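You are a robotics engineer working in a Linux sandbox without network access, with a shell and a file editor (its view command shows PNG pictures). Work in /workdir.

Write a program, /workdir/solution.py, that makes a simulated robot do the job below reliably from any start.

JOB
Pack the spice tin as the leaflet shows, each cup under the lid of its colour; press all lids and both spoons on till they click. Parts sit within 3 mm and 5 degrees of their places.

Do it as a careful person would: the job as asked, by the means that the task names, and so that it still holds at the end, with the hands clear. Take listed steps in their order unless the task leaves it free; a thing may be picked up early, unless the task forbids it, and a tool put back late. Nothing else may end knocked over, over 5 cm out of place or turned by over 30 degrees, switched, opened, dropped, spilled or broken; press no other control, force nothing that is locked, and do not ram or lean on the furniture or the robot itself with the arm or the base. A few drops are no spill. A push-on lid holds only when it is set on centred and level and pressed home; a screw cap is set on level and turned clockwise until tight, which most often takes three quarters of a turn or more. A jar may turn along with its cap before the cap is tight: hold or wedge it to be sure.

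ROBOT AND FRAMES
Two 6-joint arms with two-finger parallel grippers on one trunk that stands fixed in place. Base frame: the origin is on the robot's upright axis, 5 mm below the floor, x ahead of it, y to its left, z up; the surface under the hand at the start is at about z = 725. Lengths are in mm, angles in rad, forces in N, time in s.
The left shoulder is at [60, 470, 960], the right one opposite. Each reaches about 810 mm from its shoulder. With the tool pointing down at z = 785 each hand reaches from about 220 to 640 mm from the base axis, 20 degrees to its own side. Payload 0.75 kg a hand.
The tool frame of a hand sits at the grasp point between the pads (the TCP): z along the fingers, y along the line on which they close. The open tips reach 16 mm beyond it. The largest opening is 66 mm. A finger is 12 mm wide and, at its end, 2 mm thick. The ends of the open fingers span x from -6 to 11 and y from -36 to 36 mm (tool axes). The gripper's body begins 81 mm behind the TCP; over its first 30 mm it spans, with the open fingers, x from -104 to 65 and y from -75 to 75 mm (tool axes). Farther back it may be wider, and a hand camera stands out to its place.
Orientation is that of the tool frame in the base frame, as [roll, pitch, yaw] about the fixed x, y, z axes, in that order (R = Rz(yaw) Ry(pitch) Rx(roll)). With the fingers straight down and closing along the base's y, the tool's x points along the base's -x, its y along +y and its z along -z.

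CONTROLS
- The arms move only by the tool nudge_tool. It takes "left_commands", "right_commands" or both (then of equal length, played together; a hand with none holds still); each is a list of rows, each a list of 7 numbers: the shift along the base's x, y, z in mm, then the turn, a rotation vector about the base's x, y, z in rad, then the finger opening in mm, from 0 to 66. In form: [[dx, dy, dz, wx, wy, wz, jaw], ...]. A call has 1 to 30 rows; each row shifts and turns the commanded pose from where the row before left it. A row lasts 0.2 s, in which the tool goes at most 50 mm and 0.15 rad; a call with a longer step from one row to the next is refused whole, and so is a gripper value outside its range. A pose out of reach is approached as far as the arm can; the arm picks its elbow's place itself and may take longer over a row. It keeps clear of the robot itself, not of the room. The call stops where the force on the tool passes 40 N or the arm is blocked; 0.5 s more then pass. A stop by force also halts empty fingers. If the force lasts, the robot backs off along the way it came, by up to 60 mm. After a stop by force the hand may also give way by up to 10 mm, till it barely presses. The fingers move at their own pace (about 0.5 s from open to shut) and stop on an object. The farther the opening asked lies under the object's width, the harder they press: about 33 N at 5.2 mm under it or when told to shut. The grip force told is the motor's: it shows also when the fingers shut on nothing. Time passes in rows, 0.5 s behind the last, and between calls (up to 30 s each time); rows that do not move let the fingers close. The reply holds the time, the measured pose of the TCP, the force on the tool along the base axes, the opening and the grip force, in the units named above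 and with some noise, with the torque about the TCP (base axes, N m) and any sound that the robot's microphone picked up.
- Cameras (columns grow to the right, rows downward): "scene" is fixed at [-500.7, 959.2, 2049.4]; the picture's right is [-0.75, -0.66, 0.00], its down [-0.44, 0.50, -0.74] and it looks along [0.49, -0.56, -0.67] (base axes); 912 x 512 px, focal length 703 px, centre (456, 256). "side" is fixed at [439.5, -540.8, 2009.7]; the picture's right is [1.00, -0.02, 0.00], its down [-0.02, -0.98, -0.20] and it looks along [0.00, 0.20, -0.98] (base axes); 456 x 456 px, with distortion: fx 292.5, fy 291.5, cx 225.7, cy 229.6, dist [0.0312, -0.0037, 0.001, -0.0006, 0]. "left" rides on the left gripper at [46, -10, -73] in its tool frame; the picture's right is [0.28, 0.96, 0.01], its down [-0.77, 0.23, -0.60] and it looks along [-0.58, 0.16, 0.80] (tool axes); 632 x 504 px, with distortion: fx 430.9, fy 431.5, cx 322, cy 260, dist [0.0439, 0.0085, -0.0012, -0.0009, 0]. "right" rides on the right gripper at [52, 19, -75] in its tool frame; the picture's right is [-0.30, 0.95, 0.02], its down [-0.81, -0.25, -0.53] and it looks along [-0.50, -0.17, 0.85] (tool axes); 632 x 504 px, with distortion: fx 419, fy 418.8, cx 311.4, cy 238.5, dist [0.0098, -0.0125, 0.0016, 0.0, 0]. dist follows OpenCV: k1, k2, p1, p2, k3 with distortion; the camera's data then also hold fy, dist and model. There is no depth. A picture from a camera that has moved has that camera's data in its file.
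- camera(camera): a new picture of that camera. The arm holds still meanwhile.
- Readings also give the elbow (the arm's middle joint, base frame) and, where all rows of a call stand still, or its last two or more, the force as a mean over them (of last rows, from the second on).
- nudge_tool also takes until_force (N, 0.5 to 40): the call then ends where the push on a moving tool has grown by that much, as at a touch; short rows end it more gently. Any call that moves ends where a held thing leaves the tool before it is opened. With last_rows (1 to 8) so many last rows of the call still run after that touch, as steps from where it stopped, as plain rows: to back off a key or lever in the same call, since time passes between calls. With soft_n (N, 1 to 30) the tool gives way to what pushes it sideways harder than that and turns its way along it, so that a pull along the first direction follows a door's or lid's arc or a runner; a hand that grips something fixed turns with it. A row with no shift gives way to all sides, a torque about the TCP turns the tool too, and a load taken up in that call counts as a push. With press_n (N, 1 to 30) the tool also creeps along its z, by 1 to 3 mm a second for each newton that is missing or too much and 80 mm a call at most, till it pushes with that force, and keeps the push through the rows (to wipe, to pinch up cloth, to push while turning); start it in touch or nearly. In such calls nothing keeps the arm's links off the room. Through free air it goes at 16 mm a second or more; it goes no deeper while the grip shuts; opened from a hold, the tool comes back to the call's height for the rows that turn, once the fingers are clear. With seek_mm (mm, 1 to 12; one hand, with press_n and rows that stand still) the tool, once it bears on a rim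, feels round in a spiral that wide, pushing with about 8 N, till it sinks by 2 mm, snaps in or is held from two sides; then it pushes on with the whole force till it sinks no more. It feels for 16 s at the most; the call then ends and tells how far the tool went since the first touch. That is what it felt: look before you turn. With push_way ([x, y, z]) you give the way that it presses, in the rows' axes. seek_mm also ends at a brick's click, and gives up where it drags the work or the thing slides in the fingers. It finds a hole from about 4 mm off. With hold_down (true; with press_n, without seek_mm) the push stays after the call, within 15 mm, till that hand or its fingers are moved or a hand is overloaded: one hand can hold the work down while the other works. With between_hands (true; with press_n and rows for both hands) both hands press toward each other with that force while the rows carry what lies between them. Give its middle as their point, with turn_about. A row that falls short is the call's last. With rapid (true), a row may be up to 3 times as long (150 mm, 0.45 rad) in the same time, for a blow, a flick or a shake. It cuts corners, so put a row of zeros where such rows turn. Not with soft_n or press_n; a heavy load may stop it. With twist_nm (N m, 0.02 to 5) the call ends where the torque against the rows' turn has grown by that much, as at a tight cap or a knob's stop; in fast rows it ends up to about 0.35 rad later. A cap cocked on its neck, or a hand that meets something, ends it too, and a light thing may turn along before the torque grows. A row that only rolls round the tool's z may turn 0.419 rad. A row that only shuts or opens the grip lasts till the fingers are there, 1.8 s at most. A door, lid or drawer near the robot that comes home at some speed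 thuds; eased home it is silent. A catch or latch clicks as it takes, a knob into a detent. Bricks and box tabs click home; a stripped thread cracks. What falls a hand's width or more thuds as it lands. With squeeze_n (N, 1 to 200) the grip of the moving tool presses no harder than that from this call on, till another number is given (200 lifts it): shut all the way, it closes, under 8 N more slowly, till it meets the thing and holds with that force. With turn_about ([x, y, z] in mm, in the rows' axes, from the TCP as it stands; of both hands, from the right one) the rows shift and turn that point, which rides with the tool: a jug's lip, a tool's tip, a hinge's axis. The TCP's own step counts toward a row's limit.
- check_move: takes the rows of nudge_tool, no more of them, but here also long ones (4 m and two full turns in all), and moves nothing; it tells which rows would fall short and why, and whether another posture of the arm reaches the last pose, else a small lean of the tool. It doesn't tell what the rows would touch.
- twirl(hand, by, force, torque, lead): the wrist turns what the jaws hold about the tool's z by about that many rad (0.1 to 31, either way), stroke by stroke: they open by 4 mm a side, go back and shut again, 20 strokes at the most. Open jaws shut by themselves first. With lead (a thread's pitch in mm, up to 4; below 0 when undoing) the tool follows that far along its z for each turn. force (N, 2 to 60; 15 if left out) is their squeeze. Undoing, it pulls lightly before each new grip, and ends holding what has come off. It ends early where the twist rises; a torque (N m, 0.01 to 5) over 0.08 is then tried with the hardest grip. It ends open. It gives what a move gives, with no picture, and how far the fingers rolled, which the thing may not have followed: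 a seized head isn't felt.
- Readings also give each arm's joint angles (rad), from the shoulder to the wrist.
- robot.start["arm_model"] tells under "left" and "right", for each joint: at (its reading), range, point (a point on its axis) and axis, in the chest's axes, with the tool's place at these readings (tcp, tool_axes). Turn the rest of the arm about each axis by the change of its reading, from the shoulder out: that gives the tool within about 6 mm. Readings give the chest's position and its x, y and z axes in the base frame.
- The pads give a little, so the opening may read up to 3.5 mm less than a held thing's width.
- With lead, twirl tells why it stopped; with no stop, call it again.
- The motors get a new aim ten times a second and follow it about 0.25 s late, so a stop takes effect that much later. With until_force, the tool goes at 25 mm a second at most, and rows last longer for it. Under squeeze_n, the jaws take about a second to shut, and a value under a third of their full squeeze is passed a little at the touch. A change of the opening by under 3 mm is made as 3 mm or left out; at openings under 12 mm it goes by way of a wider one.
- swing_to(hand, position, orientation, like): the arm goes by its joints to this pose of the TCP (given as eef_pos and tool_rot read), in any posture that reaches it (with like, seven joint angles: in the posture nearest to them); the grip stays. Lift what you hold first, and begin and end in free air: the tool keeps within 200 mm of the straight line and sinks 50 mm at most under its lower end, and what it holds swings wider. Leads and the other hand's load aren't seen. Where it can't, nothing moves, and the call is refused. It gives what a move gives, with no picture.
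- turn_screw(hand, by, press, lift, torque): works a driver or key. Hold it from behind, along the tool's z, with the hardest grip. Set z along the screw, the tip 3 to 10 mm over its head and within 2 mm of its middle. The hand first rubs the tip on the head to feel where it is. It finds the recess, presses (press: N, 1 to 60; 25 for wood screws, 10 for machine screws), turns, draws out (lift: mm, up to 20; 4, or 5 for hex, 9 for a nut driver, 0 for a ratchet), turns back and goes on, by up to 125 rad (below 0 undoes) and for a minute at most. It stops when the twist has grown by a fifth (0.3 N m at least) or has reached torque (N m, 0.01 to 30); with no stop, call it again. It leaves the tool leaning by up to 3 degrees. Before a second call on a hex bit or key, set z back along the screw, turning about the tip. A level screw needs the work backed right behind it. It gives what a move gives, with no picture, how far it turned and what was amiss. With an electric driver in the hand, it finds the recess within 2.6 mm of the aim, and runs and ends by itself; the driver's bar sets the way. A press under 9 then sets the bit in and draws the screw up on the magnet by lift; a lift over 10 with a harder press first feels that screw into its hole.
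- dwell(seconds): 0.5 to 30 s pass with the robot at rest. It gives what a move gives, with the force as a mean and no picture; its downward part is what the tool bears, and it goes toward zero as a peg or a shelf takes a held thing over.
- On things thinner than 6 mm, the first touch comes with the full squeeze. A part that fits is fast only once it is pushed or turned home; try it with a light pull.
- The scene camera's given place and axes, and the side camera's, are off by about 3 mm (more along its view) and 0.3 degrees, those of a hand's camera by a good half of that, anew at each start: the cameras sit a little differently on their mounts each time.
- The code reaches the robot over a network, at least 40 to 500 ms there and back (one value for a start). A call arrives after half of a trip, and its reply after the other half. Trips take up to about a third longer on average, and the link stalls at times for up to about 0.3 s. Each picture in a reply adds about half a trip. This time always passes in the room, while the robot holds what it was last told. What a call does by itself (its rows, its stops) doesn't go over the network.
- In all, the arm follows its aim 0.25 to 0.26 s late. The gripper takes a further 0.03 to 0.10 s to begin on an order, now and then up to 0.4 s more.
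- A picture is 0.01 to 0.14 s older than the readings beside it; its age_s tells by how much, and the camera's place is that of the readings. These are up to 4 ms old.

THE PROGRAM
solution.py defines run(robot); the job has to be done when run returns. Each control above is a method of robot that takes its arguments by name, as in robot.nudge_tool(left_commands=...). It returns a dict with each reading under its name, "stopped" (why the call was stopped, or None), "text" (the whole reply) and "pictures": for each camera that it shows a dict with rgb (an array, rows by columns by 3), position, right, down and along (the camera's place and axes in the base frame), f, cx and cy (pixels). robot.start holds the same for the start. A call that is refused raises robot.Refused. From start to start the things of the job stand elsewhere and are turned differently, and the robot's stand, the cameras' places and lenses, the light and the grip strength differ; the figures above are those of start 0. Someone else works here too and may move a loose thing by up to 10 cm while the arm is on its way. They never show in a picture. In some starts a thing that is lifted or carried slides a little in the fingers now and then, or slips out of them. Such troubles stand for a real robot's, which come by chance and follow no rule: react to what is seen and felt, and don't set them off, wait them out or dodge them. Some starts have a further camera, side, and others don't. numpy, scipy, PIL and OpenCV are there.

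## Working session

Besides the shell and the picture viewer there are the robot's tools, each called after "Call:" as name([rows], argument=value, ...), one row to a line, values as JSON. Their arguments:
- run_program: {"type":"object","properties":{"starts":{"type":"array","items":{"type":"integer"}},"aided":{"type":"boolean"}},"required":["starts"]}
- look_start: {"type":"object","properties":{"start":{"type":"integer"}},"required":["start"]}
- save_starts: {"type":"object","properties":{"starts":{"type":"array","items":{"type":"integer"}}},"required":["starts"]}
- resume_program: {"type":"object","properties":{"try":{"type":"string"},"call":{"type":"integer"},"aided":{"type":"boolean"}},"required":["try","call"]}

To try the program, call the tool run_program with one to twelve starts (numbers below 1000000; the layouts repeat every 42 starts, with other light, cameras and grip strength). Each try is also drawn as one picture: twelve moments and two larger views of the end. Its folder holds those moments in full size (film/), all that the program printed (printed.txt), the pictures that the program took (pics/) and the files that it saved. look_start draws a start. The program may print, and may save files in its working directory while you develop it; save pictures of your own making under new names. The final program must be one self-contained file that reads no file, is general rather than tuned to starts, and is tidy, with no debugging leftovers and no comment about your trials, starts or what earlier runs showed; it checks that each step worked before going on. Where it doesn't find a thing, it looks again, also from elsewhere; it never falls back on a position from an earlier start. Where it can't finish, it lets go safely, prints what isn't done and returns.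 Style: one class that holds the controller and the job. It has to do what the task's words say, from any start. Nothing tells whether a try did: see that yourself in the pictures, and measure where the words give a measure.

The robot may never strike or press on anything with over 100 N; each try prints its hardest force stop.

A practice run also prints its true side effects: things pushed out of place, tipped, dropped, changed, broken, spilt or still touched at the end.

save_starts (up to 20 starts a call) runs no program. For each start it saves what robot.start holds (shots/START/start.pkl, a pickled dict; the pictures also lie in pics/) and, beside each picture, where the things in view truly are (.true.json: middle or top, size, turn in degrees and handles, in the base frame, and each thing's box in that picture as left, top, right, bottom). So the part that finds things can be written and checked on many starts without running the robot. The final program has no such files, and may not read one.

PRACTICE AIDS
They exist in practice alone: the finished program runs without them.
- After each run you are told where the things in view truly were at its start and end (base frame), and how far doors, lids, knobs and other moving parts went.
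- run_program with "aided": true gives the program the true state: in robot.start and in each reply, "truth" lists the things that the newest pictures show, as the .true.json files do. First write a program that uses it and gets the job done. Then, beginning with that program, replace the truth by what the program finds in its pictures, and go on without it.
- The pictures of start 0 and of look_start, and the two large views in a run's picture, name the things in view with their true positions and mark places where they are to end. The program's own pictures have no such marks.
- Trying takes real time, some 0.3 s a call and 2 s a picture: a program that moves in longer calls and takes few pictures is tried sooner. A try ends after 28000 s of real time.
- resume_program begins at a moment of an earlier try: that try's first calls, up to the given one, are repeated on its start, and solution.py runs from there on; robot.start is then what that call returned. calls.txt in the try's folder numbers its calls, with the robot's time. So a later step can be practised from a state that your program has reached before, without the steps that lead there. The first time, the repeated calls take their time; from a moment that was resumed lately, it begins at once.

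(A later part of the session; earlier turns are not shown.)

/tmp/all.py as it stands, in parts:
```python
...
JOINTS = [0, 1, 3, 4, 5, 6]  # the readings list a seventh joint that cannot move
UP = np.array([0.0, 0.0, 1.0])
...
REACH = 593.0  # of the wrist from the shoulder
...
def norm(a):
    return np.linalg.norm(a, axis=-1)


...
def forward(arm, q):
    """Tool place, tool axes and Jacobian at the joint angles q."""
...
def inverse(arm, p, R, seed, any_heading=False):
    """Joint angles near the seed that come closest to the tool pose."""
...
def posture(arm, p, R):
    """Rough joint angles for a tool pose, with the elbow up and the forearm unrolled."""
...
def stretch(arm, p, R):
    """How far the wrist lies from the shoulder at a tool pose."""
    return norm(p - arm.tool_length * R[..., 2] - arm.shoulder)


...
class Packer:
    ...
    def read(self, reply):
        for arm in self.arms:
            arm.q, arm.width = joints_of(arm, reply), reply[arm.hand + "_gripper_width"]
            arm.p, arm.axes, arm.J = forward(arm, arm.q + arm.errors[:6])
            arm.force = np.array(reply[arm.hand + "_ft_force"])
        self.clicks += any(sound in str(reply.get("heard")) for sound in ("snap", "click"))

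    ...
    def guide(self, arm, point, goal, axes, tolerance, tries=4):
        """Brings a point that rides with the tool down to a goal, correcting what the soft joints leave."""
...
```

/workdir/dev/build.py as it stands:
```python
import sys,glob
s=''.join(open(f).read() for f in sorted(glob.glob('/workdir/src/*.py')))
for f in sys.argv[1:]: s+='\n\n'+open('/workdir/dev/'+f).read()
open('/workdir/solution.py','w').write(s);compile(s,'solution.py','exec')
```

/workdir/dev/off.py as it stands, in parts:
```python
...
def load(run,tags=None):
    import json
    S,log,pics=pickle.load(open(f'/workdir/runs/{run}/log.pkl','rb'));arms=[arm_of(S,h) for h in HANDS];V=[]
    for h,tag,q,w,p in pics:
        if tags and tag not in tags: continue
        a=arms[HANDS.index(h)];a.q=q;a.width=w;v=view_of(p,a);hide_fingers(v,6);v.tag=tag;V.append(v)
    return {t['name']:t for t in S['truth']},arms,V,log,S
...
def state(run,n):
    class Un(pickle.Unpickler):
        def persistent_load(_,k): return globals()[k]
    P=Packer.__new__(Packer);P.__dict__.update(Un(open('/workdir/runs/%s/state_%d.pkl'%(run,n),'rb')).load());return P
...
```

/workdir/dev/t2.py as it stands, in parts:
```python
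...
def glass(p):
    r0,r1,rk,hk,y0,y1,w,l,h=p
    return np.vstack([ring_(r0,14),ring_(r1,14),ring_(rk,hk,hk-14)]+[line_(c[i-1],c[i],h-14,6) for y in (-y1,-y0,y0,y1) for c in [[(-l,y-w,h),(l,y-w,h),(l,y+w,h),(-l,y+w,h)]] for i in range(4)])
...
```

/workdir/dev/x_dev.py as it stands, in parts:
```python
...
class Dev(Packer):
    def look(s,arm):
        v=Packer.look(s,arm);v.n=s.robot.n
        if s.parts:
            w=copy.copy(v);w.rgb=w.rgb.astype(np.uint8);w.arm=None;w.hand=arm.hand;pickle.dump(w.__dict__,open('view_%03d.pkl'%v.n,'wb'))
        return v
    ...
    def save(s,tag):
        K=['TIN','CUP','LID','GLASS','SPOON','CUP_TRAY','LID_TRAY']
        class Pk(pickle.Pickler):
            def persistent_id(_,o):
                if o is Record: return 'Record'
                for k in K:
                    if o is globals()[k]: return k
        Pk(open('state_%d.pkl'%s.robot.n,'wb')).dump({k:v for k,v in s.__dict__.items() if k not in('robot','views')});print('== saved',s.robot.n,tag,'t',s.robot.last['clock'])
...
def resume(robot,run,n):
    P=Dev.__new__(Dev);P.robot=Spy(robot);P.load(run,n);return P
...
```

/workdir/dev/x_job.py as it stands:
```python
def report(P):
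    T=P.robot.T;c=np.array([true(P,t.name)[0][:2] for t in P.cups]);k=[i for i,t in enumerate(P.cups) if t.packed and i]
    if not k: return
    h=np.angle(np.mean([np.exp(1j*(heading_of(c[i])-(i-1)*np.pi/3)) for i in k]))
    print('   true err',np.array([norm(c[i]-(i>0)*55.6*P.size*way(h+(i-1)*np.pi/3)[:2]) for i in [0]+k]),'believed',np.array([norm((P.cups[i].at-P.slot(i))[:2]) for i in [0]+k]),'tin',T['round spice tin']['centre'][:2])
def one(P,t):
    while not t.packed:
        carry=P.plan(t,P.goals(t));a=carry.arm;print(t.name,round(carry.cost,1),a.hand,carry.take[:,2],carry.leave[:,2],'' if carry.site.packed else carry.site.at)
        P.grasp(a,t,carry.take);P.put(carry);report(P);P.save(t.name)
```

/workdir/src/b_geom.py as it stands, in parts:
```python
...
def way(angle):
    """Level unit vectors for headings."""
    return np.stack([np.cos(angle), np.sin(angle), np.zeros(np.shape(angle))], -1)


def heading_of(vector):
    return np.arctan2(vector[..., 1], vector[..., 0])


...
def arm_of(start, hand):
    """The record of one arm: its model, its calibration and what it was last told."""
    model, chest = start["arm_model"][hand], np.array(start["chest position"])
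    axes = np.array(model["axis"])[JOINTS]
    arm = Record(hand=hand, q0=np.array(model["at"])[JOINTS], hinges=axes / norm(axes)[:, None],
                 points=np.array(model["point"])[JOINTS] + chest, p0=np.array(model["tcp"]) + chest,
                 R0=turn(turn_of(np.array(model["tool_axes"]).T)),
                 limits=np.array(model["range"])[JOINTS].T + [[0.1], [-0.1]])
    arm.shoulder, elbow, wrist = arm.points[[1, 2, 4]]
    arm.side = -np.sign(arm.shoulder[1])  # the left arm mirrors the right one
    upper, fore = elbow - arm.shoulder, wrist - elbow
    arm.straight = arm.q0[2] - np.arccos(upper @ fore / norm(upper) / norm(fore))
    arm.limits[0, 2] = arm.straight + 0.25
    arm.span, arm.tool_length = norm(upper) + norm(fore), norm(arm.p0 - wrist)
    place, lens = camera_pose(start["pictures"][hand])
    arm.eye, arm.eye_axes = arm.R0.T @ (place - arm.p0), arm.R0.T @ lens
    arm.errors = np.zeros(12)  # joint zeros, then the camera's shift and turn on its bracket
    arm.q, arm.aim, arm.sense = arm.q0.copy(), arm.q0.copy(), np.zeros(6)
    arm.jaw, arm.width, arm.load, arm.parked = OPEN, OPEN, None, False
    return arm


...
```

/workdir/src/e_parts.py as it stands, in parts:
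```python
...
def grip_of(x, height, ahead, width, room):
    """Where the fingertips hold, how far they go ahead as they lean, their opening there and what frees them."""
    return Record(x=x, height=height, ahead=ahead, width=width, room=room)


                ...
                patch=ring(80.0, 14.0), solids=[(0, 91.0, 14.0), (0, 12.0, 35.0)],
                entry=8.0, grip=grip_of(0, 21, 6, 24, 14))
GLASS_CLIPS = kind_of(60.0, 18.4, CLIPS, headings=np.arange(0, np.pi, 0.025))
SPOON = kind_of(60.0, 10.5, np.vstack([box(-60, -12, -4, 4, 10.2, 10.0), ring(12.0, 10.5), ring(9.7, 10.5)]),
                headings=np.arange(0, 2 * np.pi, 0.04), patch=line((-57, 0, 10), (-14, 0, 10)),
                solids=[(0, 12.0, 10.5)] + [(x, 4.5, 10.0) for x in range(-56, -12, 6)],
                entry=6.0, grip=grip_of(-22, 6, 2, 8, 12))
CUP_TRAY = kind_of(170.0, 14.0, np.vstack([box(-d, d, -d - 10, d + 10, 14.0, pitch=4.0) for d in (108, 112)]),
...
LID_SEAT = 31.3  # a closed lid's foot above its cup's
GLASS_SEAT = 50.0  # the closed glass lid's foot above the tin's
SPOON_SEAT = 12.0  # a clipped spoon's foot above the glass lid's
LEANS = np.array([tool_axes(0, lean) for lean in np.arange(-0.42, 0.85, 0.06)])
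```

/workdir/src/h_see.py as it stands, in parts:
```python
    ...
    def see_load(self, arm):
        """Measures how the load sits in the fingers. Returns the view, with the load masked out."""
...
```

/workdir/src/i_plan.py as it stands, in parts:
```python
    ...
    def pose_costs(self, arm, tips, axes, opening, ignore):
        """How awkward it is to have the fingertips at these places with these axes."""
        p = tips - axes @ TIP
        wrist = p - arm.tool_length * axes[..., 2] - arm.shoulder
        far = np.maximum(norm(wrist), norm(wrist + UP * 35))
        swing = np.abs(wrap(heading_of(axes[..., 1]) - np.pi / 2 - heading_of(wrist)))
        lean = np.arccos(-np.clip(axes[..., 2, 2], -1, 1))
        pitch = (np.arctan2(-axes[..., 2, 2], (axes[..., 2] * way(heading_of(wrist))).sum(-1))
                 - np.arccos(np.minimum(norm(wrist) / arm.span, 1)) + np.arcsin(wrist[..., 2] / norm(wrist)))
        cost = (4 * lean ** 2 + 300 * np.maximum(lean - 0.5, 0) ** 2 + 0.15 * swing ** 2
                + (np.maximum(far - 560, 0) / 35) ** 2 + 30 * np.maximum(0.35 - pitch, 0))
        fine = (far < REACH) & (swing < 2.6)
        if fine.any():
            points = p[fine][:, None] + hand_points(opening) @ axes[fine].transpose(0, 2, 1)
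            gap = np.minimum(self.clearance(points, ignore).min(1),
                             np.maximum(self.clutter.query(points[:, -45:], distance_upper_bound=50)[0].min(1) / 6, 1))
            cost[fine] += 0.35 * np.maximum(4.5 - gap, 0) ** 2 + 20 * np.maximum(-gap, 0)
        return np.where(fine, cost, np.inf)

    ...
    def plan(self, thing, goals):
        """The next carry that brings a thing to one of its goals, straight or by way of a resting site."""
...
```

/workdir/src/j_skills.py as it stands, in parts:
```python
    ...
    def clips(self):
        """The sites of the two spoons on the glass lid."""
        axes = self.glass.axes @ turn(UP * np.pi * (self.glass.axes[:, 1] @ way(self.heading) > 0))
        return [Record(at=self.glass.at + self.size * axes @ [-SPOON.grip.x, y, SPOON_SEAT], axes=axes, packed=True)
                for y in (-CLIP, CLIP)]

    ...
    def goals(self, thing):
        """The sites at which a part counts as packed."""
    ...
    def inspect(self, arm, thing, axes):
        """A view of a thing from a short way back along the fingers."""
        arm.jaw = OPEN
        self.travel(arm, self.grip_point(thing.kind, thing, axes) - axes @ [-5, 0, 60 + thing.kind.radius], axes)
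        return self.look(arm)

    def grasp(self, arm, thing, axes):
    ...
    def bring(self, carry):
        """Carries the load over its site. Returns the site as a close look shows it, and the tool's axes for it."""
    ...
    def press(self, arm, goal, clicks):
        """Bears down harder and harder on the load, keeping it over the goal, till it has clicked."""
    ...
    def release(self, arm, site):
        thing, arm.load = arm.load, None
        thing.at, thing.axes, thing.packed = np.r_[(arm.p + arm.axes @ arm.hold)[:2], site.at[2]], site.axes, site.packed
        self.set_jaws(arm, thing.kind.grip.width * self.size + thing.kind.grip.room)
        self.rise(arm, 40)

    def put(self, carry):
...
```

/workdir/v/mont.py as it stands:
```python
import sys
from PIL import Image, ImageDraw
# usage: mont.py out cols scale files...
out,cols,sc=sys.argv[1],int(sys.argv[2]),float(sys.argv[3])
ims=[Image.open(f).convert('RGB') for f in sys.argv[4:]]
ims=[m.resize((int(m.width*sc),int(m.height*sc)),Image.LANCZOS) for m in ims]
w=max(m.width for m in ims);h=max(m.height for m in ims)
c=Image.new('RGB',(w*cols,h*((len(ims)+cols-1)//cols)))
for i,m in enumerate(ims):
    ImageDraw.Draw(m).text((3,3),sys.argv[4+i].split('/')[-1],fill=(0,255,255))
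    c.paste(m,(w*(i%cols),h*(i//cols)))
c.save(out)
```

View /workdir/v/a.png

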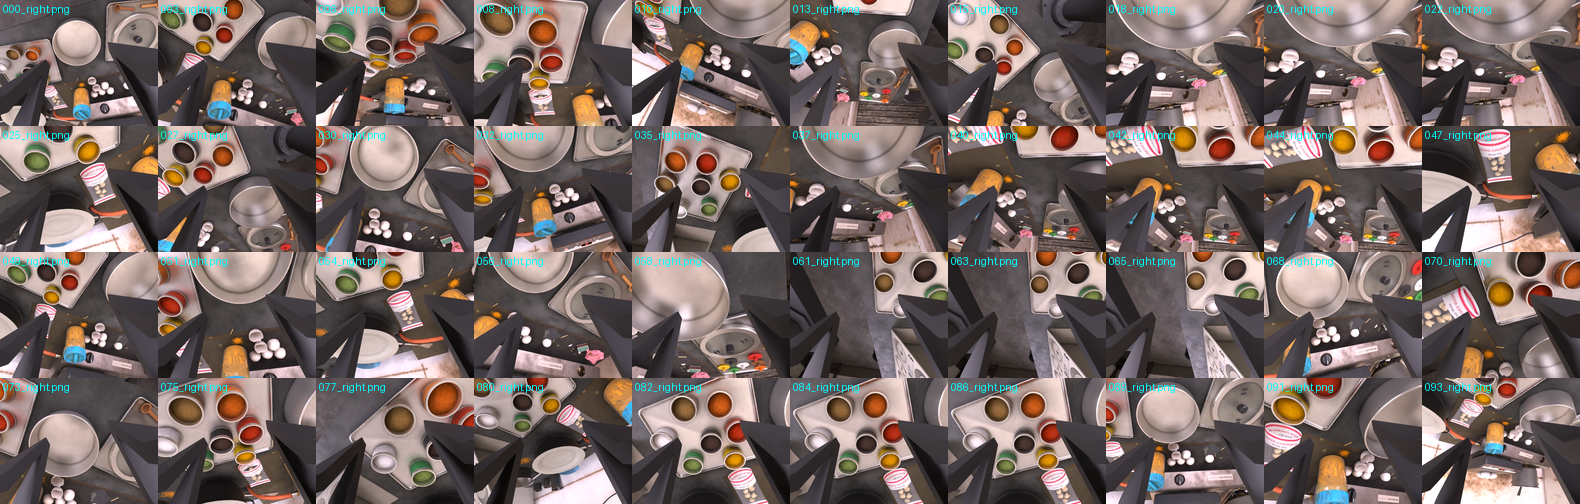

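```bash
cd /workdir && python v/mont.py v/a.png 5 0.5 $(ls runs/009_start0/pics/*right.png | head -40) $(ls runs/003_start4/pics/*right.png | head -6); ls runs/003_start4/pics; ls v
```

```text
000_left.json
000_left.png
000_right.json
000_right.png
000_scene.json
000_scene.png
000_side.json
000_side.png
a.png
b.png
ba_006_start0.pkl
ba_006_start12.pkl
ba_006_start5.pkl
c14_11.pkl
c14_2.pkl
c14_24.pkl
c14_27.pkl
c14_30.pkl
c14_9.pkl
cal0.pkl
cal12.pkl
cal5.pkl
fing.pkl
leaf.py
mont.py
reach.py
t.py
```

View /workdir/v/a.png

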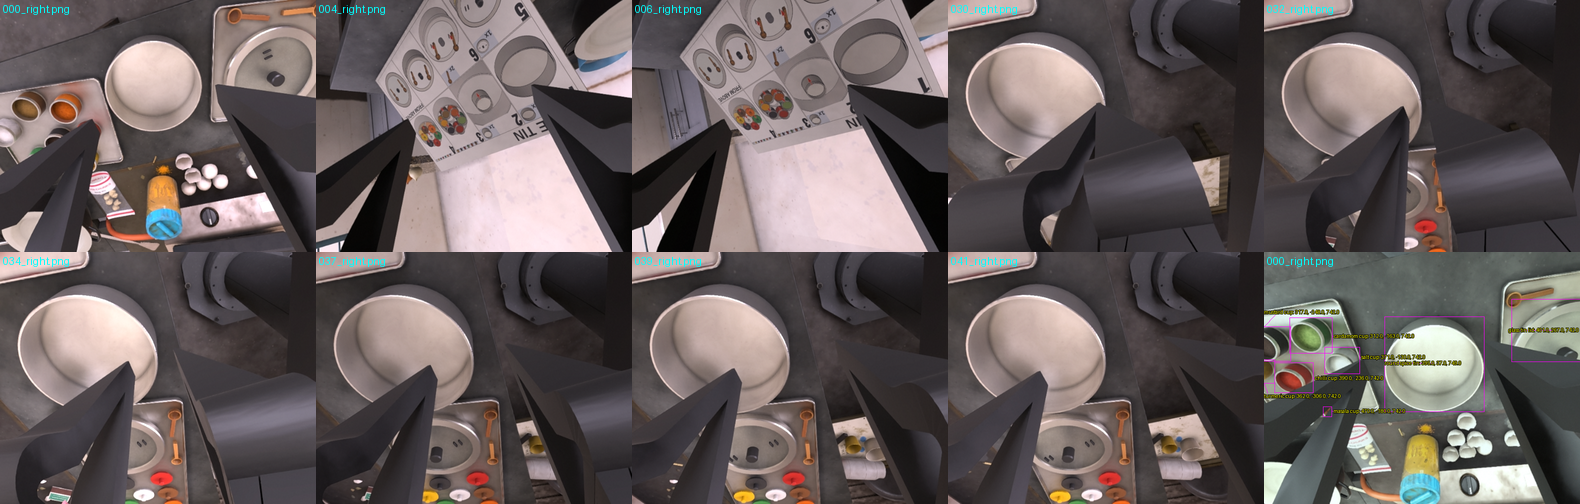

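```bash
cd /workdir && cat v/leaf.py; python - <<'E'
import cv2,numpy as np
out=[]
for f in ('004','006'):
    im=cv2.imread(f'/workdir/runs/009_start0/pics/{f}_right.png')
    M=cv2.getRotationMatrix2D((220,130),155,3.0);M[:,2]+=np.array([400,450])-(220,130)
    out.append(cv2.warpAffine(im,M,(800,800),flags=cv2.INTER_LANCZOS4))
cv2.imwrite('/workdir/v/a.png',np.clip(np.hstack(out)*1.6,0,255).astype(np.uint8))
E
```

```text
from PIL import Image
import pickle,json,numpy as np,cv2
tiles=[]
for i in range(40):
    d=pickle.load(open(f'/workdir/shots/{i}/start.pkl','rb'))
    t=json.load(open(f'/workdir/shots/{i}/pics/000_scene.true.json'))['things']
    t={x['name']:x for x in t}
    p=d['pictures'].get('side')
    print(i,p['position'],p['along'],p['f'],p['rgb'].shape,d['pictures']['scene']['f'],d['pictures']['scene']['rgb'].shape,d['left_eef_pos'],d['right_eef_pos'],d['right_tool_rot'],d['pictures']['left']['f'],d['pictures']['left']['rgb'].shape)
    tiles.append(cv2.resize(p['rgb'],(380,380)))
Image.fromarray(np.vstack([np.hstack(tiles[r*5:r*5+5]) for r in range(4)])).save('v/a.png')
```

View /workdir/v/a.png

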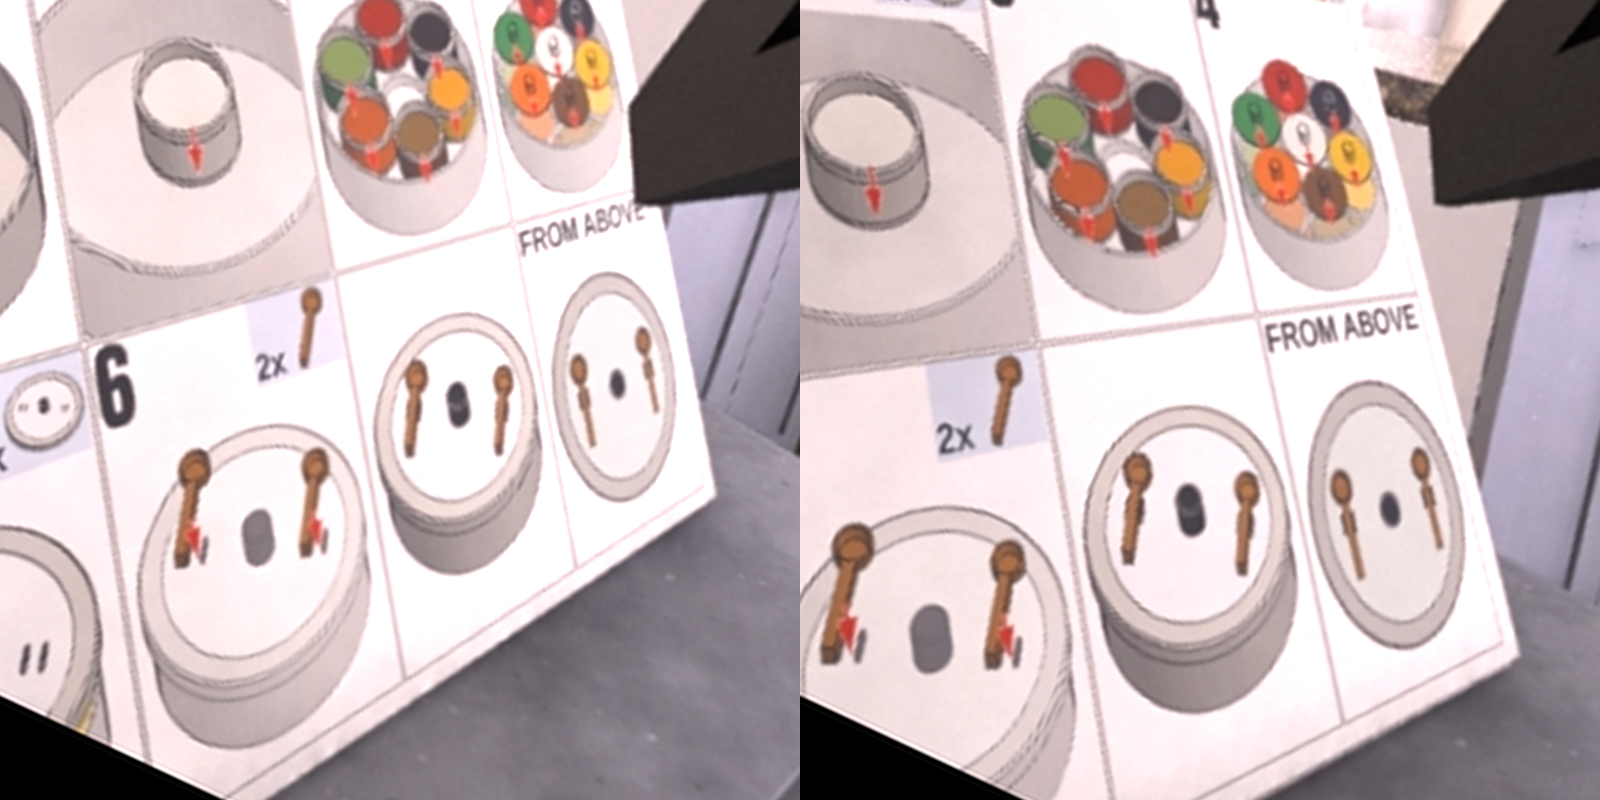

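```bash
cd /workdir && cat > /tmp/t.py <<'E'
import cv2,numpy as np,json
from scipy.optimize import least_squares
out=[]
for f,c4 in (('004',[(513,227),(672,182),(707,490),(577,567)]),('006',[(460,316),(620,292),(703,643),(544,723)])):
    im=cv2.imread(f'/workdir/runs/009_start0/pics/{f}_right.png')
    M=cv2.getRotationMatrix2D((220,130),155,3.0);M[:,2]+=np.array([400,450])-(220,130)
    big=np.clip(cv2.warpAffine(im,M,(800,800),flags=cv2.INTER_LANCZOS4)*1.4,0,255).astype(np.float32)
    g=big.mean(2)
    c={'004':(617.5,385),'006':(590,509.5)}[f]
    # knob centroid
    y,x=np.mgrid[:800,:800];m=((x-c[0])**2+(y-c[1])**2<22**2)*np.clip(170-g,0,60);c=np.array([(m*x).sum(),(m*y).sum()])/m.sum()
    P={'004':[(676,360),(603,271),(553,410),(630,500)],'006':[(661,487),(566,381),(512,535),(614,648)]}[f]
    H=cv2.getPerspectiveTransform(np.float32([(90.5,0),(0,90.5),(-90.5,0),(0,-90.5)]),np.float32(P))
    for it in range(4):
        a=np.linspace(0,2*np.pi,90,endpoint=False);r=np.arange(83,97,.1)
        Q=np.stack([r[:,None]*np.cos(a),r[:,None]*np.sin(a)],-1)
        U=cv2.perspectiveTransform(Q.astype(np.float32),H);v=cv2.remap(g,U,None,cv2.INTER_LINEAR);E=U[v.argmin(0),np.arange(90)]
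        def res(p):
            Hi=np.array([[1+p[0],p[1],p[2]],[p[1],1+p[3],p[4]],[p[5]/1e3,p[6]/1e3,1]])@np.linalg.inv(H)
            q=cv2.perspectiveTransform(np.vstack([E,c])[None].astype(float),Hi)[0];res.H=np.linalg.inv(Hi)
            return np.r_[np.linalg.norm(q[:-1],axis=1)-90.5,5*q[-1]]
        s=least_squares(res,np.zeros(7),loss='soft_l1',f_scale=.3);res(s.x);H=res.H
    S=np.array([[.25,0,-100],[0,-.25,100],[0,0,1]])
    w=cv2.warpPerspective(big,H@S,(800,800),flags=cv2.INTER_CUBIC|cv2.WARP_INVERSE_MAP)
    m=(w[...,2]-w[...,0]>35).astype(np.uint8);n,l,st,ce=cv2.connectedComponentsWithStats(m);ce=ce[1:][np.argsort(-st[1:,4])[:2]];ce=ce[np.argsort(ce[:,0])]
    ang=np.degrees(np.arctan2(*(ce[1]-ce[0])[::-1]));w=cv2.warpAffine(w,cv2.getRotationMatrix2D((400,400),ang,1),(800,800)).clip(0,255).astype(np.uint8)
    for sx in (-49.6,49.6):
        cv2.circle(w,(int(400+4*sx),400-4*24),48,(255,255,0),1);cv2.rectangle(w,(int(400+4*sx-16),400-48),(int(400+4*sx+16),400+144),(255,255,0),1)
        cv2.rectangle(w,(int(400+4*sx-29),400-27),(int(400+4*sx+29),400+27),(0,255,0),1)
    cv2.circle(w,(400,400),4*73,(255,255,0),1)
    out.append(w)
cv2.imwrite('/workdir/v/a.png',np.hstack(out))
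E
python /tmp/t.py
```

```text
(no output)
```

View /workdir/v/a.png

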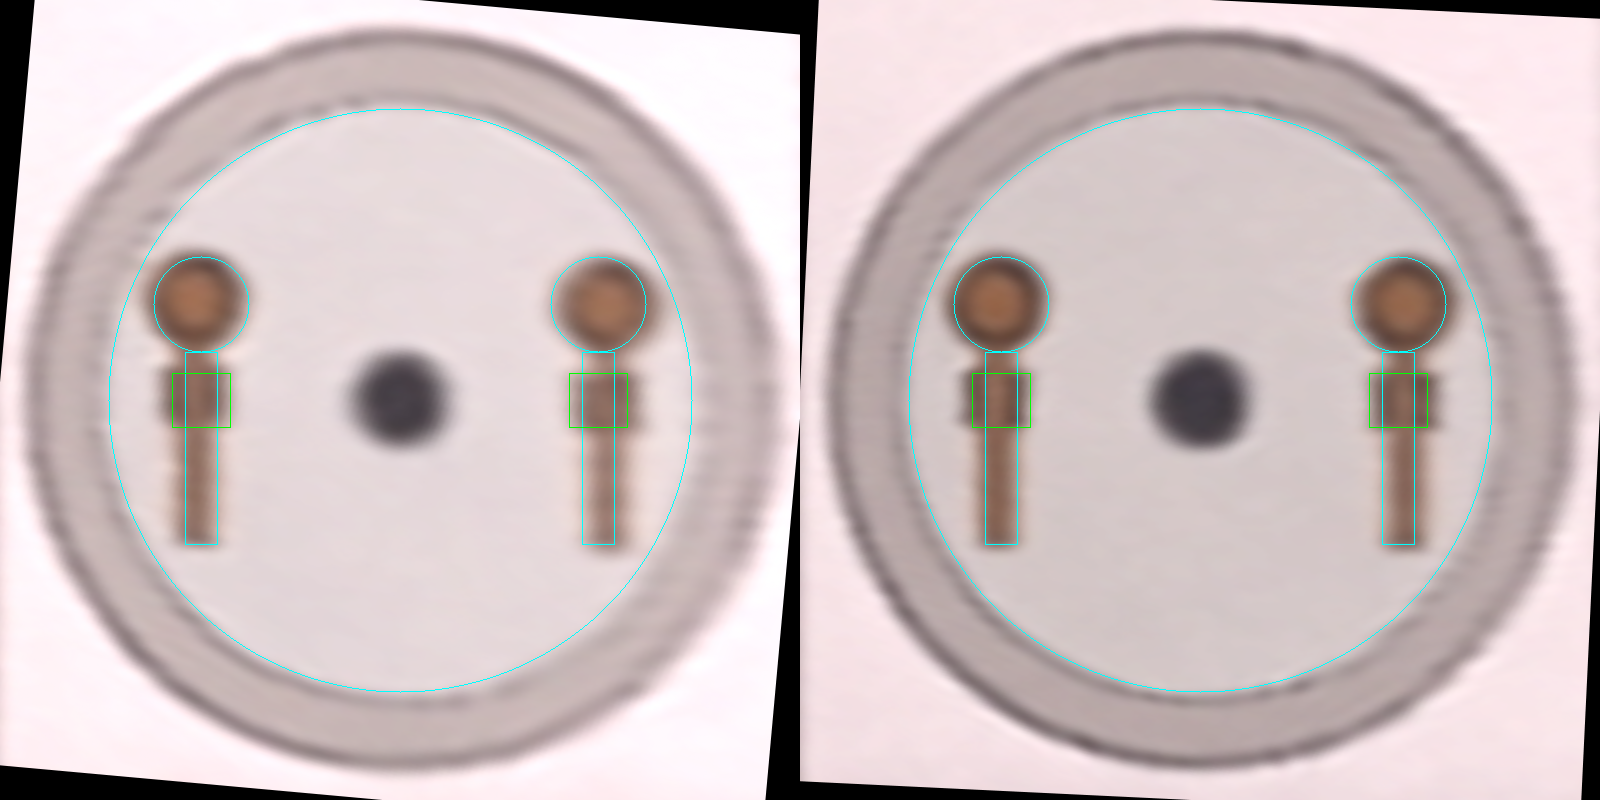

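```bash
cd /workdir && python - <<'E'
s=open('src/e_parts.py').read()
s=s.replace("entry=8.0, grip=grip_of(0, 21, 6, 24, 14))","entry=10.0, grip=grip_of(0, 21, 6, 24, 14))")
s=s.replace("entry=6.0, grip=grip_of(-22, 6, 2, 8, 12))","entry=4.5, grip=grip_of(-38, 4, 2, 8, 12))")
s=s.replace("GLASS_SEAT = 50.0","GLASS_SEAT = 48.0").replace("SPOON_SEAT = 12.0  # a clipped spoon's foot above the glass lid's","SPOON_SEAT = 14.0  # a clipped spoon's foot above the glass lid's\nBOWL = 24.0  # from a clip's middle to that of its spoon's bowl")
open('src/e_parts.py','w').write(s)
s=open('src/j_skills.py').read()
s=s.replace("[-SPOON.grip.x, y, SPOON_SEAT]","[BOWL, y, SPOON_SEAT]")
open('src/j_skills.py','w').write(s)
E
cat > dev/x_spoon.py <<'E'
def run(robot):
    P=resume(robot,'026_start35',484);t=P.spoons[0];P.glass.at[2]=P.tin.at[2]+GLASS_SEAT*P.size
    while True:
        carry=P.plan(t,P.goals(t));a=carry.arm;print(carry.cost,a.hand,carry.site.packed,carry.leave[:,2])
        P.grasp(a,t,carry.take);P.save('grasped')
        if carry.site.packed: break
        P.put(carry)
    try:
        site,axes=P.bring(carry);P.save('brought');print(site.at,axes[:,2])
        mid=a.hold-a.hold_axes[:,0]*BOWL*P.size;goal=site.at-site.axes[:,0]*BOWL*P.size
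        P.guide(a,mid,goal+UP*9,axes,0.5,7);P.look(a);P.save('over')
        c=P.clicks
        for z in (5,3,1,-1,-3):
            r=P.guide(a,mid,goal+UP*z,axes,0.1,1);print(z,r@site.axes,a.force)
            if r[2]>2.5: break
        P.see_load(a)
        try: P.press(a,site.at,c)
        except Trouble as e: print(e)
        P.see_load(a);print((a.p+a.axes@a.hold-site.at)@site.axes)
        P.save('pressed')
        P.release(a,site);P.inspect(a,t,carry.leave);P.save('done')
    except Trouble as e: print(e)
E
python dev/build.py x_dev.py x_job.py x_spoon.py
```

```text
(no output)
```

Call:
resume_program(try="026_start35", call=484, aided=true)

```text
start 35: the program crashed; ended at 809 s after 12 calls; force stops 0; side effects: the hand isn't clear of masala spoon; picture: runs/027_start35/film.png
truly, at the start (base frame, mm): round spice tin middle [346.0, -61.0, 754.0], turned 167.0 degrees; salt cup middle [428.0, -335.0, 748.0], turned 54.0 degrees; turmeric cup middle [303.0, -365.0, 748.0], turned 18.0 degrees; mustard cup middle [374.0, -386.0, 748.0], turned 109.0 degrees; chilli cup middle [429.0, -222.0, 748.0], turned 92.0 degrees; cardamom cup middle [366.0, -318.0, 748.0], turned 86.0 degrees; masala cup middle [360.0, -224.0, 748.0], turned 10.0 degrees; cumin cup middle [293.0, -292.0, 748.0], turned 163.0 degrees; white cup lid middle [315.0, 426.0, 739.0], turned -94.0 degrees; yellow cup lid middle [417.0, 298.0, 739.0], turned 69.0 degrees; black cup lid middle [387.0, 419.0, 739.0], turned 107.0 degrees; red cup lid middle [299.0, 361.0, 739.0], turned 74.0 degrees; green cup lid middle [429.0, 362.0, 739.0], turned 80.0 degrees; orange cup lid middle [359.0, 348.0, 739.0], turned -54.0 degrees; brown cup lid middle [339.0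, 288.0, 739.0], turned 155.0 degrees; glass tin lid middle [388.0, 162.0, 747.0], turned -13.0 degrees
truly, at the end (base frame, mm): round spice tin middle [348.0, -61.0, 754.0], turned 167.0 degrees; salt cup middle [348.0, -60.0, 748.0], turned 96.0 degrees; turmeric cup middle [397.0, -38.0, 748.0], turned 17.0 degrees; cardamom cup middle [298.0, -85.0, 748.0], turned 104.0 degrees; masala cup middle [344.0, -116.0, 748.0], turned 40.0 degrees; cumin cup middle [390.0, -93.0, 748.0], turned 107.0 degrees; white cup lid middle [348.0, -60.0, 769.0], turned -71.0 degrees; yellow cup lid middle [397.0, -38.0, 769.0], turned 41.0 degrees; black cup lid middle [351.0, -8.0, 769.0], turned 64.0 degrees; red cup lid middle [303.0, -31.0, 769.0], turned 45.0 degrees; green cup lid middle [298.0, -85.0, 769.0], turned 27.0 degrees; orange cup lid middle [344.0, -116.0, 769.0], turned -162.0 degrees; brown cup lid middle [390.0, -93.0, 769.0], turned 67.0 degrees; glass tin lid middle [348.0, -61.0, 790.0], turned 27.0 degrees; wooden spice spoon middle [273.0, 206.0, 736.0], turned -172.0 degrees; wooden spice spoon middle [279.0, 115.0, 736.0], turned -170.0 degrees
3.620315893943775 right True [ 0.1 -0.3 -1. ]
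Traceback (most recent call last):
  File "solution.py", line 1166, in run
    P.grasp(a,t,carry.take);P.save('grasped')
    ~~~~~~~^^^^^^^^^^^^^^^^
  File "solution.py", line 985, in grasp
    raise Trouble(f"the fingers did not get down to the {thing.name}")
<run_path>.Trouble: the fingers did not get down to the first spoon
```

```bash
cd /workdir && cut -c1-150 runs/027_start35/trace.txt; ls runs/027_start35 runs/027_start35/film; python v/mont.py v/a.png 2 1 $(ls runs/027_start35/fit*.jpg 2>/dev/null) $(ls runs/027_start35/film/* | tail -1)
```

```text
485 787.1 l goal [ 330.1  339.5 1085. ] miss [ 1.3 -0.7  2.4] [-0.1 -6.1  0.1] F [10.2 -5.8  4.5] w 66.1 spare [-1.9 -1.8  9.9  2.4 -2.8  0.4]
486 792.9 r goal [280.5  93.1 846.6] miss [-1.7  1.7 -5.1] [-0.9 -0.7  1.5] F [-10.9 -23.2   1.3] w 65.5 spare [ -4.4 -10.5   2.6   1.4   7.9  -1.6]
488 796.9 r goal [273.3 128.3 769.2] miss [ 0.  -2.5 -5.9] [-13.2   6.4   3.6] F [-13.7 -27.4   5.2] w 19.6 spare [ -1.7 -17.1   9.6  -0.1  -4.7   3.1
489 798.3 r goal [273.3 128.3 761.2] miss [2.7 3.  8.7] [17.4 -8.2 -4.6] F [ 8.9 18.1 -6.1] w 19.6 spare [ -0.1 -10.2   8.7   1.1   2.6   0.8]
490 800.0 r goal [273.3 128.3 761.2] miss [0.3 1.1 1.5] [ 0.8  0.6 -3.9] F [-13.7 -29.6   4.2] w 19.6 spare [ -0.5 -20.4  20.3   2.1  -4.4  -5.2]
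491 801.0 r goal [273.3 128.3 761.2] miss [-0.1  2.3  3.6] [ 8.7 -3.7 -0.9] F [10.3 20.4 -8. ] w 19.6 spare [ -2.2 -21.3  21.6   2.6  -0.9  -7.5]
492 802.2 r goal [273.3 128.1 761.2] miss [-0.   1.3  2.8] [10.3 -2.8  4.8] F [14.9 33.8 -6.8] w 19.6 spare [ -2.3 -12.7  11.1  -1.6   9.2   0.9]
    492 GUIDE [-0.   1.5  2.8] tol 1.5 calls 4
493 803.9 r goal [273.3 128.3 749.9] miss [ 1.5  3.3 14.7] [17.4 -9.7 -1.2] F [-13.9 -27.9   3.2] w 19.6 spare [ -3.  -14.1   7.    1.9   6.7  -2.5]
494 805.6 r goal [273.3 128.3 749.9] miss [ 2.8  4.7 19.6] [ 26.6 -10.4  -4.9] F [-3.  -3.9 -6.3] w 19.6 spare [-1.9 -8.6  4.   2.3  6.3 -6.5]
495 807.3 r goal [273.3 128.3 749.9] miss [ 2.4  4.  15.1] [ 22.2 -10.6   1.5] F [-14.2 -29.    4.1] w 19.6 spare [ -1.  -10.8   2.3   2.8   7.5  -3.2
496 808.9 r goal [273.3 128.3 749.9] miss [ 3.   6.2 18.7] [ 29.6 -13.4   0.8] F [ 8.5 17.2 -7.9] w 19.6 spare [ -0.6 -12.5  10.6   3.5   6.3  -2.1]
    496 GUIDE [ 3.2  6.7 18.7] tol 1.0 calls 4
runs/027_start35:
calls.txt
film
film.png
fit_487_1.jpg
pics
printed.txt
solution.py
trace.txt
view_487.pkl

runs/027_start35/film:
00_736s.png
01_736s.png
02_736s.png
03_775s.png
04_775s.png
05_775s.png
06_775s.png
07_775s.png
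08_775s.png
09_809s.png
10_809s.png
11_809s.png
```

View /workdir/v/a.png

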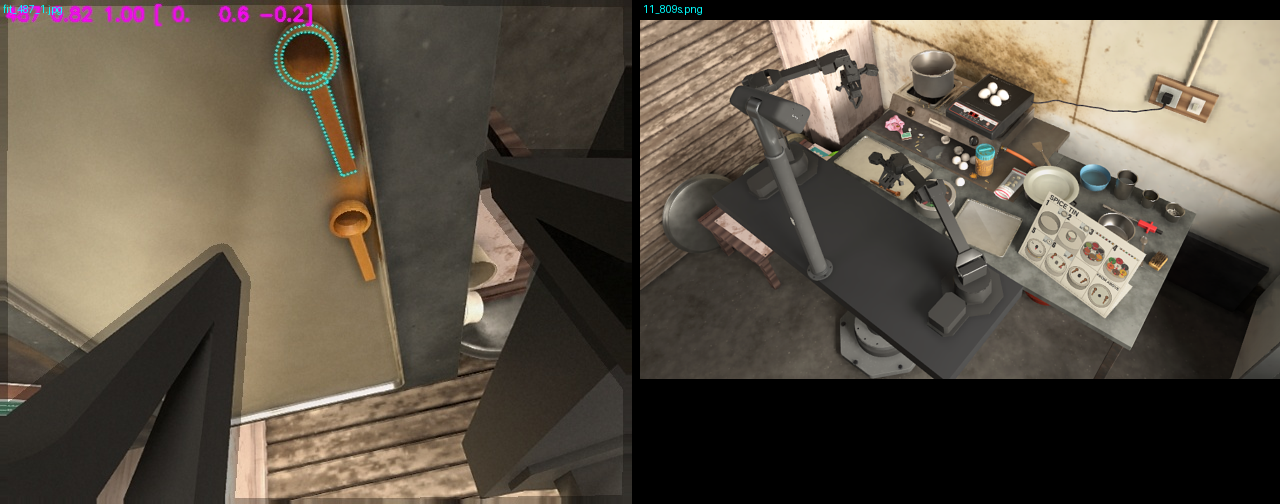

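```bash
cd /workdir && cat > /tmp/t.py <<'E'
exec(open('/workdir/dev/off.py').read())
P=state('026_start35',484);t=P.spoons[0];c=P.plan(t,P.goals(t));a=c.arm
p=np.array([273.3,128.3,749.9]);q=inverse(a,p,c.take,posture(a,p,c.take));print(c.take[:,2],q,forward(a,q)[0]-p,stretch(a,p,c.take),a.span,a.straight);print(a.limits,a.errors[:6],a.tool_length,a.shoulder)
S=pickle.load(open('shots/35/start.pkl','rb'));print(S['arm_model']['right']['range']);print([ (k,v) for k,v in S.items() if 'allow' in k])
E
python /tmp/t.py
```

```text
[-0.06  0.29 -0.96] [ 1.18  1.12  0.72  0.19  1.03 -0.67] [ 2.03  4.89 17.59] 585.4956004878499 605.8518049810647 0.19599323469505892
[[-2.95 -1.72  0.45 -2.95 -1.73 -2.95]
 [ 2.95  1.12  3.01  2.95  2.1   2.95]] [ 0.05  0.01 -0.01 -0.1  -0.02  0.  ] 199.7264879779345 [  60. -470.  960.]
[[-3.05433, 3.05433], [-1.81514, 1.22173], [0.0, 0.0], [0.03491, 3.10669], [-3.05433, 3.05433], [-1.8326, 2.19911], [-3.05433, 3.05433]]
[]
```

```bash
cd /workdir && python - <<'E'
s=open('src/b_geom.py').read()
s=s.replace("""limits=np.array(model["range"])[JOINTS].T + [[0.1], [-0.1]])""","""limits=np.array(model["range"])[JOINTS].T + [[0.02], [-0.02]])""")
open('src/b_geom.py','w').write(s)
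s=open('src/i_plan.py').read()
s=s.replace("""        pitch = (np.arctan2(-axes[..., 2, 2], (axes[..., 2] * way(heading_of(wrist))).sum(-1))
                 - np.arccos(np.minimum(norm(wrist) / arm.span, 1)) + np.arcsin(wrist[..., 2] / norm(wrist)))
""","""        bend, rise = np.arccos(np.minimum(norm(wrist) / arm.span, 1)), np.arcsin(wrist[..., 2] / norm(wrist))
        pitch = np.arctan2(-axes[..., 2, 2], (axes[..., 2] * way(heading_of(wrist))).sum(-1)) - bend + rise
""")
s=s.replace("(np.maximum(far - 560, 0) / 35) ** 2","(np.maximum(far - 545, 0) / 22) ** 2")
s=s.replace("fine = (far < REACH) & (swing < 2.6)","fine = (far < REACH) & (swing < 2.6) & (np.pi / 2 - bend - rise - arm.straight < arm.limits[1, 1] - 0.03)")
open('src/i_plan.py','w').write(s)
E
python /tmp/t.py | head -1; python dev/build.py x_dev.py x_job.py x_spoon.py
```

```text
[-0.08  0.4  -0.91] [ 1.16  1.07  0.91  0.32  0.84 -0.78] [-0.  0.  0.] 567.3175526248986 605.8518049810647 0.19599323469505892
```

Call:
resume_program(try="026_start35", call=484, aided=true)

```text
start 35: the program ran to its end; ended at 837 s after 33 calls; force stops 0; side effects: none; picture: runs/028_start35/film.png
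truly, at the start (base frame, mm): round spice tin middle [346.0, -61.0, 754.0], turned 167.0 degrees; salt cup middle [428.0, -335.0, 748.0], turned 54.0 degrees; turmeric cup middle [303.0, -365.0, 748.0], turned 18.0 degrees; mustard cup middle [374.0, -386.0, 748.0], turned 109.0 degrees; chilli cup middle [429.0, -222.0, 748.0], turned 92.0 degrees; cardamom cup middle [366.0, -318.0, 748.0], turned 86.0 degrees; masala cup middle [360.0, -224.0, 748.0], turned 10.0 degrees; cumin cup middle [293.0, -292.0, 748.0], turned 163.0 degrees; white cup lid middle [315.0, 426.0, 739.0], turned -94.0 degrees; yellow cup lid middle [417.0, 298.0, 739.0], turned 69.0 degrees; black cup lid middle [387.0, 419.0, 739.0], turned 107.0 degrees; red cup lid middle [299.0, 361.0, 739.0], turned 74.0 degrees; green cup lid middle [429.0, 362.0, 739.0], turned 80.0 degrees; orange cup lid middle [359.0, 348.0, 739.0], turned -54.0 degrees; brown cup lid middle [339.0, 288.0, 739.0], turned 155.0 degrees; glass tin lid middle [388.0, 162.0, 747.0], turned -13.0 degrees
truly, at the end (base frame, mm): round spice tin middle [348.0, -61.0, 754.0], turned 167.0 degrees; salt cup middle [348.0, -60.0, 748.0], turned 96.0 degrees; turmeric cup middle [397.0, -38.0, 748.0], turned 17.0 degrees; cardamom cup middle [298.0, -85.0, 748.0], turned 104.0 degrees; masala cup middle [344.0, -116.0, 748.0], turned 40.0 degrees; cumin cup middle [390.0, -93.0, 748.0], turned 107.0 degrees; white cup lid middle [348.0, -60.0, 769.0], turned -71.0 degrees; yellow cup lid middle [397.0, -38.0, 769.0], turned 41.0 degrees; black cup lid middle [351.0, -8.0, 769.0], turned 64.0 degrees; red cup lid middle [303.0, -31.0, 769.0], turned 45.0 degrees; green cup lid middle [298.0, -85.0, 769.0], turned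 27.0 degrees; orange cup lid middle [344.0, -116.0, 769.0], turned -162.0 degrees; brown cup lid middle [390.0, -93.0, 769.0], turned 67.0 degrees; glass tin lid middle [348.0, -61.0, 790.0], turned 27.0 degrees; wooden spice spoon middle [272.0, 206.0, 736.0], turned -173.0 degrees; wooden spice spoon middle [304.0, -83.0, 791.0], turned 26.0 degrees
5.732903486739874 right True [ 0.2 -0.4 -0.9]
== saved 494 grasped t 805.5
== saved 502 brought t 822.9
[293.1 -60.5 785.5] [ 0.2 -0.4 -0.9]
== saved 505 over t 825.5
5 [0.2 0.2 0.2] [1.8 4.8 6.1]
3 [-0.2 -0.5  0.7] [0.9 1.3 6.9]
1 [-0.2 -0.7  0.4] [2.8 5.2 6.4]
-1 [-0.  -1.   2.1] [2.1 2.3 9.1]
  ! 510 {'heard': 'snap'}
-3 [-0.8 -1.   2.6] [ 2.3  1.9 14.2]
[-0.7 -0.8  0.1]
== saved 513 pressed t 832.3
== saved 517 done t 837.2
```

```bash
cd /workdir && cut -c1-130 runs/028_start35/trace.txt; python v/mont.py v/a.png 3 0.85 $(ls runs/028_start35/fit*.jpg | head -5) $(ls runs/028_start35/pics/*.png | tail -1)
```

```text
485 788.0 l goal [ 330.1  339.5 1085. ] miss [ 0.8 -1.   2.5] [-0.5 -2.  -2.4] F [10.8 -5.1  5.3] w 66.1 spare [-2.  -2.9 11.2  0.
486 794.0 r goal [283.   80.3 841. ] miss [-0.3  2.9 -3.1] [ 5.7 -8.6  4.1] F [2.2 3.6 6.1] w 65.5 spare [-4.4 -8.9  4.7  2.7 13.2
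488 798.0 r goal [273.5 126.7 768.8] miss [ 1.5  1.  -3.1] [-1.8  3.  -1.3] F [-0.1 -2.1  3.9] w 19.6 spare [ -1.3 -17.7  20.6   1
489 799.2 r goal [273.6 126.7 760.8] miss [ 0.6 -0.9  0.1] [ 0.9  2.6 -2.2] F [3.3 7.  3.3] w 19.6 spare [  0.9 -14.6  13.4  -2.8 
    489 GUIDE [ 0.5 -0.9  0.1] tol 1.5 calls 1
490 800.8 r goal [273.6 126.7 749.4] miss [1.2 0.2 1.5] [-1.7 -0.9 -1.8] F [-10.1 -23.9   6.1] w 19.6 spare [  2.1 -13.7  19.9   1
491 801.8 r goal [273.6 126.7 749.4] miss [1.4 1.3 0.7] [ 7.2 -5.6 -0.9] F [ 8.3 10.5  3.8] w 19.6 spare [  2.5 -13.9  20.7   2.2 
492 803.0 r goal [273.5 126.6 749.4] miss [1.  0.4 0.9] [ 2.   1.6 -4.1] F [15.7 27.5 -8.9] w 19.6 spare [  4.1 -13.5  22.1   0.7 
493 804.2 r goal [273.5 126.7 749.4] miss [ 0.4 -0.6  0.8] [ 4.4 -1.3 -7.5] F [-3.1 -8.2  5.4] w 19.3 spare [ 4.5 -5.2  6.5 -0.5 1
    493 GUIDE [ 0.4 -0.6  0.8] tol 1.0 calls 4
495 807.8 r goal [271.6 125.7 804.5] miss [-2.4 -1.6 -6.3] [-5.4  6.7  5.2] F [ 1.1  2.9 -8. ] w 6.4 spare [  0.8 -13.2   7.9  -4.
    496 HOLD first spoon w 6.4 [ 0.9 -0.  -1.2] [ 2.1 -1.1 -6.1]
498 817.2 r goal [316.8 -57.8 852.2] miss [ 0.4  3.3 -3.9] [ 2.3  6.4 -1.4] F [2.3 5.1 6.1] w 6.4 spare [  0.7 -18.2  20.5  -6.8  
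    499 HOLD first spoon w 6.4 [ 0.1 -0.  -0.2] [-4.9  4.6 -9.4]
    499 SEE [346.7 -58.9 724.9] head 26.4 ['glass lid'] [1.3 1.  0.6 1.  0.8 1.1 1. ]
500 819.9 r goal [311.7 -91.5 844.1] miss [ 0.3  2.2 -3.5] [-3.5 -2.2  0.6] F [ 9.8 19.9 -4.7] w 6.4 spare [ -2.1 -24.9  19.2  -3.
501 821.7 r goal [310.  -91.5 823.8] miss [0.7 1.  2.9] [ 7.  -1.8  1.1] F [1.7 4.2 6.4] w 6.4 spare [ -1.3 -16.9  18.3  -4.2  -1.
502 822.9 r goal [310.  -91.6 823.6] miss [-0.5 -0.6 -0.1] [-1.2  1.2  0.1] F [3.8 5.1 5.2] w 6.4 spare [ -1.5 -15.6  14.9  -4.8  
    502 GUIDE [-0.5 -0.6 -0.1] tol 2.0 calls 2
503 824.5 r goal [308.4 -91.6 814.2] miss [0.2 0.5 0.1] [1.6 0.1 2.4] F [0.9 3.1 5. ] w 6.4 spare [ -1.6 -14.6  15.6  -4.8  -0.2  
504 825.5 r goal [308.5 -91.7 813.9] miss [0.1 0.1 0.5] [-3.  -1.6 -0.4] F [-1.  -1.8 -0.2] w 6.4 spare [ -2.6 -15.8  18.7  -2.9  
    504 GUIDE [0.1 0.1 0.2] tol 0.5 calls 2
506 826.9 r goal [308.4 -91.6 810.3] miss [-0.3 -0.   0.2] [2.9 0.4 0.1] F [1.8 4.8 6.1] w 6.4 spare [ -2.5 -12.8  15.3  -4.1  -1.
    506 GUIDE [-0.3  0.   0.2] tol 0.1 calls 1
507 827.9 r goal [308.4 -91.7 808.2] miss [0.5 0.  0.7] [ 0.9 -2.   0.7] F [0.9 1.3 6.9] w 6.4 spare [ -2.2 -11.   14.7  -2.4  -0.
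    507 GUIDE [0.5 0.  0.7] tol 0.1 calls 1
508 828.9 r goal [308.4 -91.7 806.2] miss [0.7 0.1 0.4] [-0.4 -1.3  0.9] F [2.8 5.2 6.4] w 6.4 spare [ -1.6 -11.1  16.4  -0.7  -1.
    508 GUIDE [0.7 0.1 0.4] tol 0.1 calls 1
509 829.9 r goal [308.4 -91.7 804.2] miss [0.9 0.4 2.1] [ 1.9 -0.6 -1. ] F [2.1 2.3 9.1] w 6.4 spare [-0.1 -8.2 19.5 -1.2 -5.4  5.
    509 GUIDE [0.9 0.4 2.1] tol 0.1 calls 1
  ! 510 {'heard': 'snap'}
510 831.1 r goal [308.4 -91.7 802.2] miss [ 1.2 -0.2  2.6] [-0.7 -4.9  0.5] F [ 2.3  1.9 14.2] w 6.7 spare [ 0.5 -3.6 19.9  3.5 -9
    510 GUIDE [ 1.3 -0.2  2.6] tol 0.1 calls 1
    511 HOLD first spoon w 6.7 [-0.2 -0.1 -0.4] [12.9 -0.1 -2.6]
    511 PRESS0 [ 1.1 -0.4  0. ] F [ 2.9 -0.9 14.2]
    512 PRESS [ 1.1 -0.3  0.1] F [ 3.8 -0.5 13.5] 6.7 None
    513 HOLD first spoon w 6.7 [ 0.1 -0.  -0.1] [ 6.1  9.7 -2.1]
515 835.7 r goal [310.4 -91.2 843.8] miss [-4.4 -3.7 -9.7] [-20.5  17.2  -7.6] F [ 0.7 -1.  -8.5] w 19.6 spare [ -1.5 -21.5   9.6 
516 837.2 r goal [287.7 -46.6 896.9] miss [-0.2  1.3 -0.6] [ 0.3 -4.   2.1] F [ -8.3 -22.3  -2.2] w 66.1 spare [ -3.9 -14.8   6.9 
```

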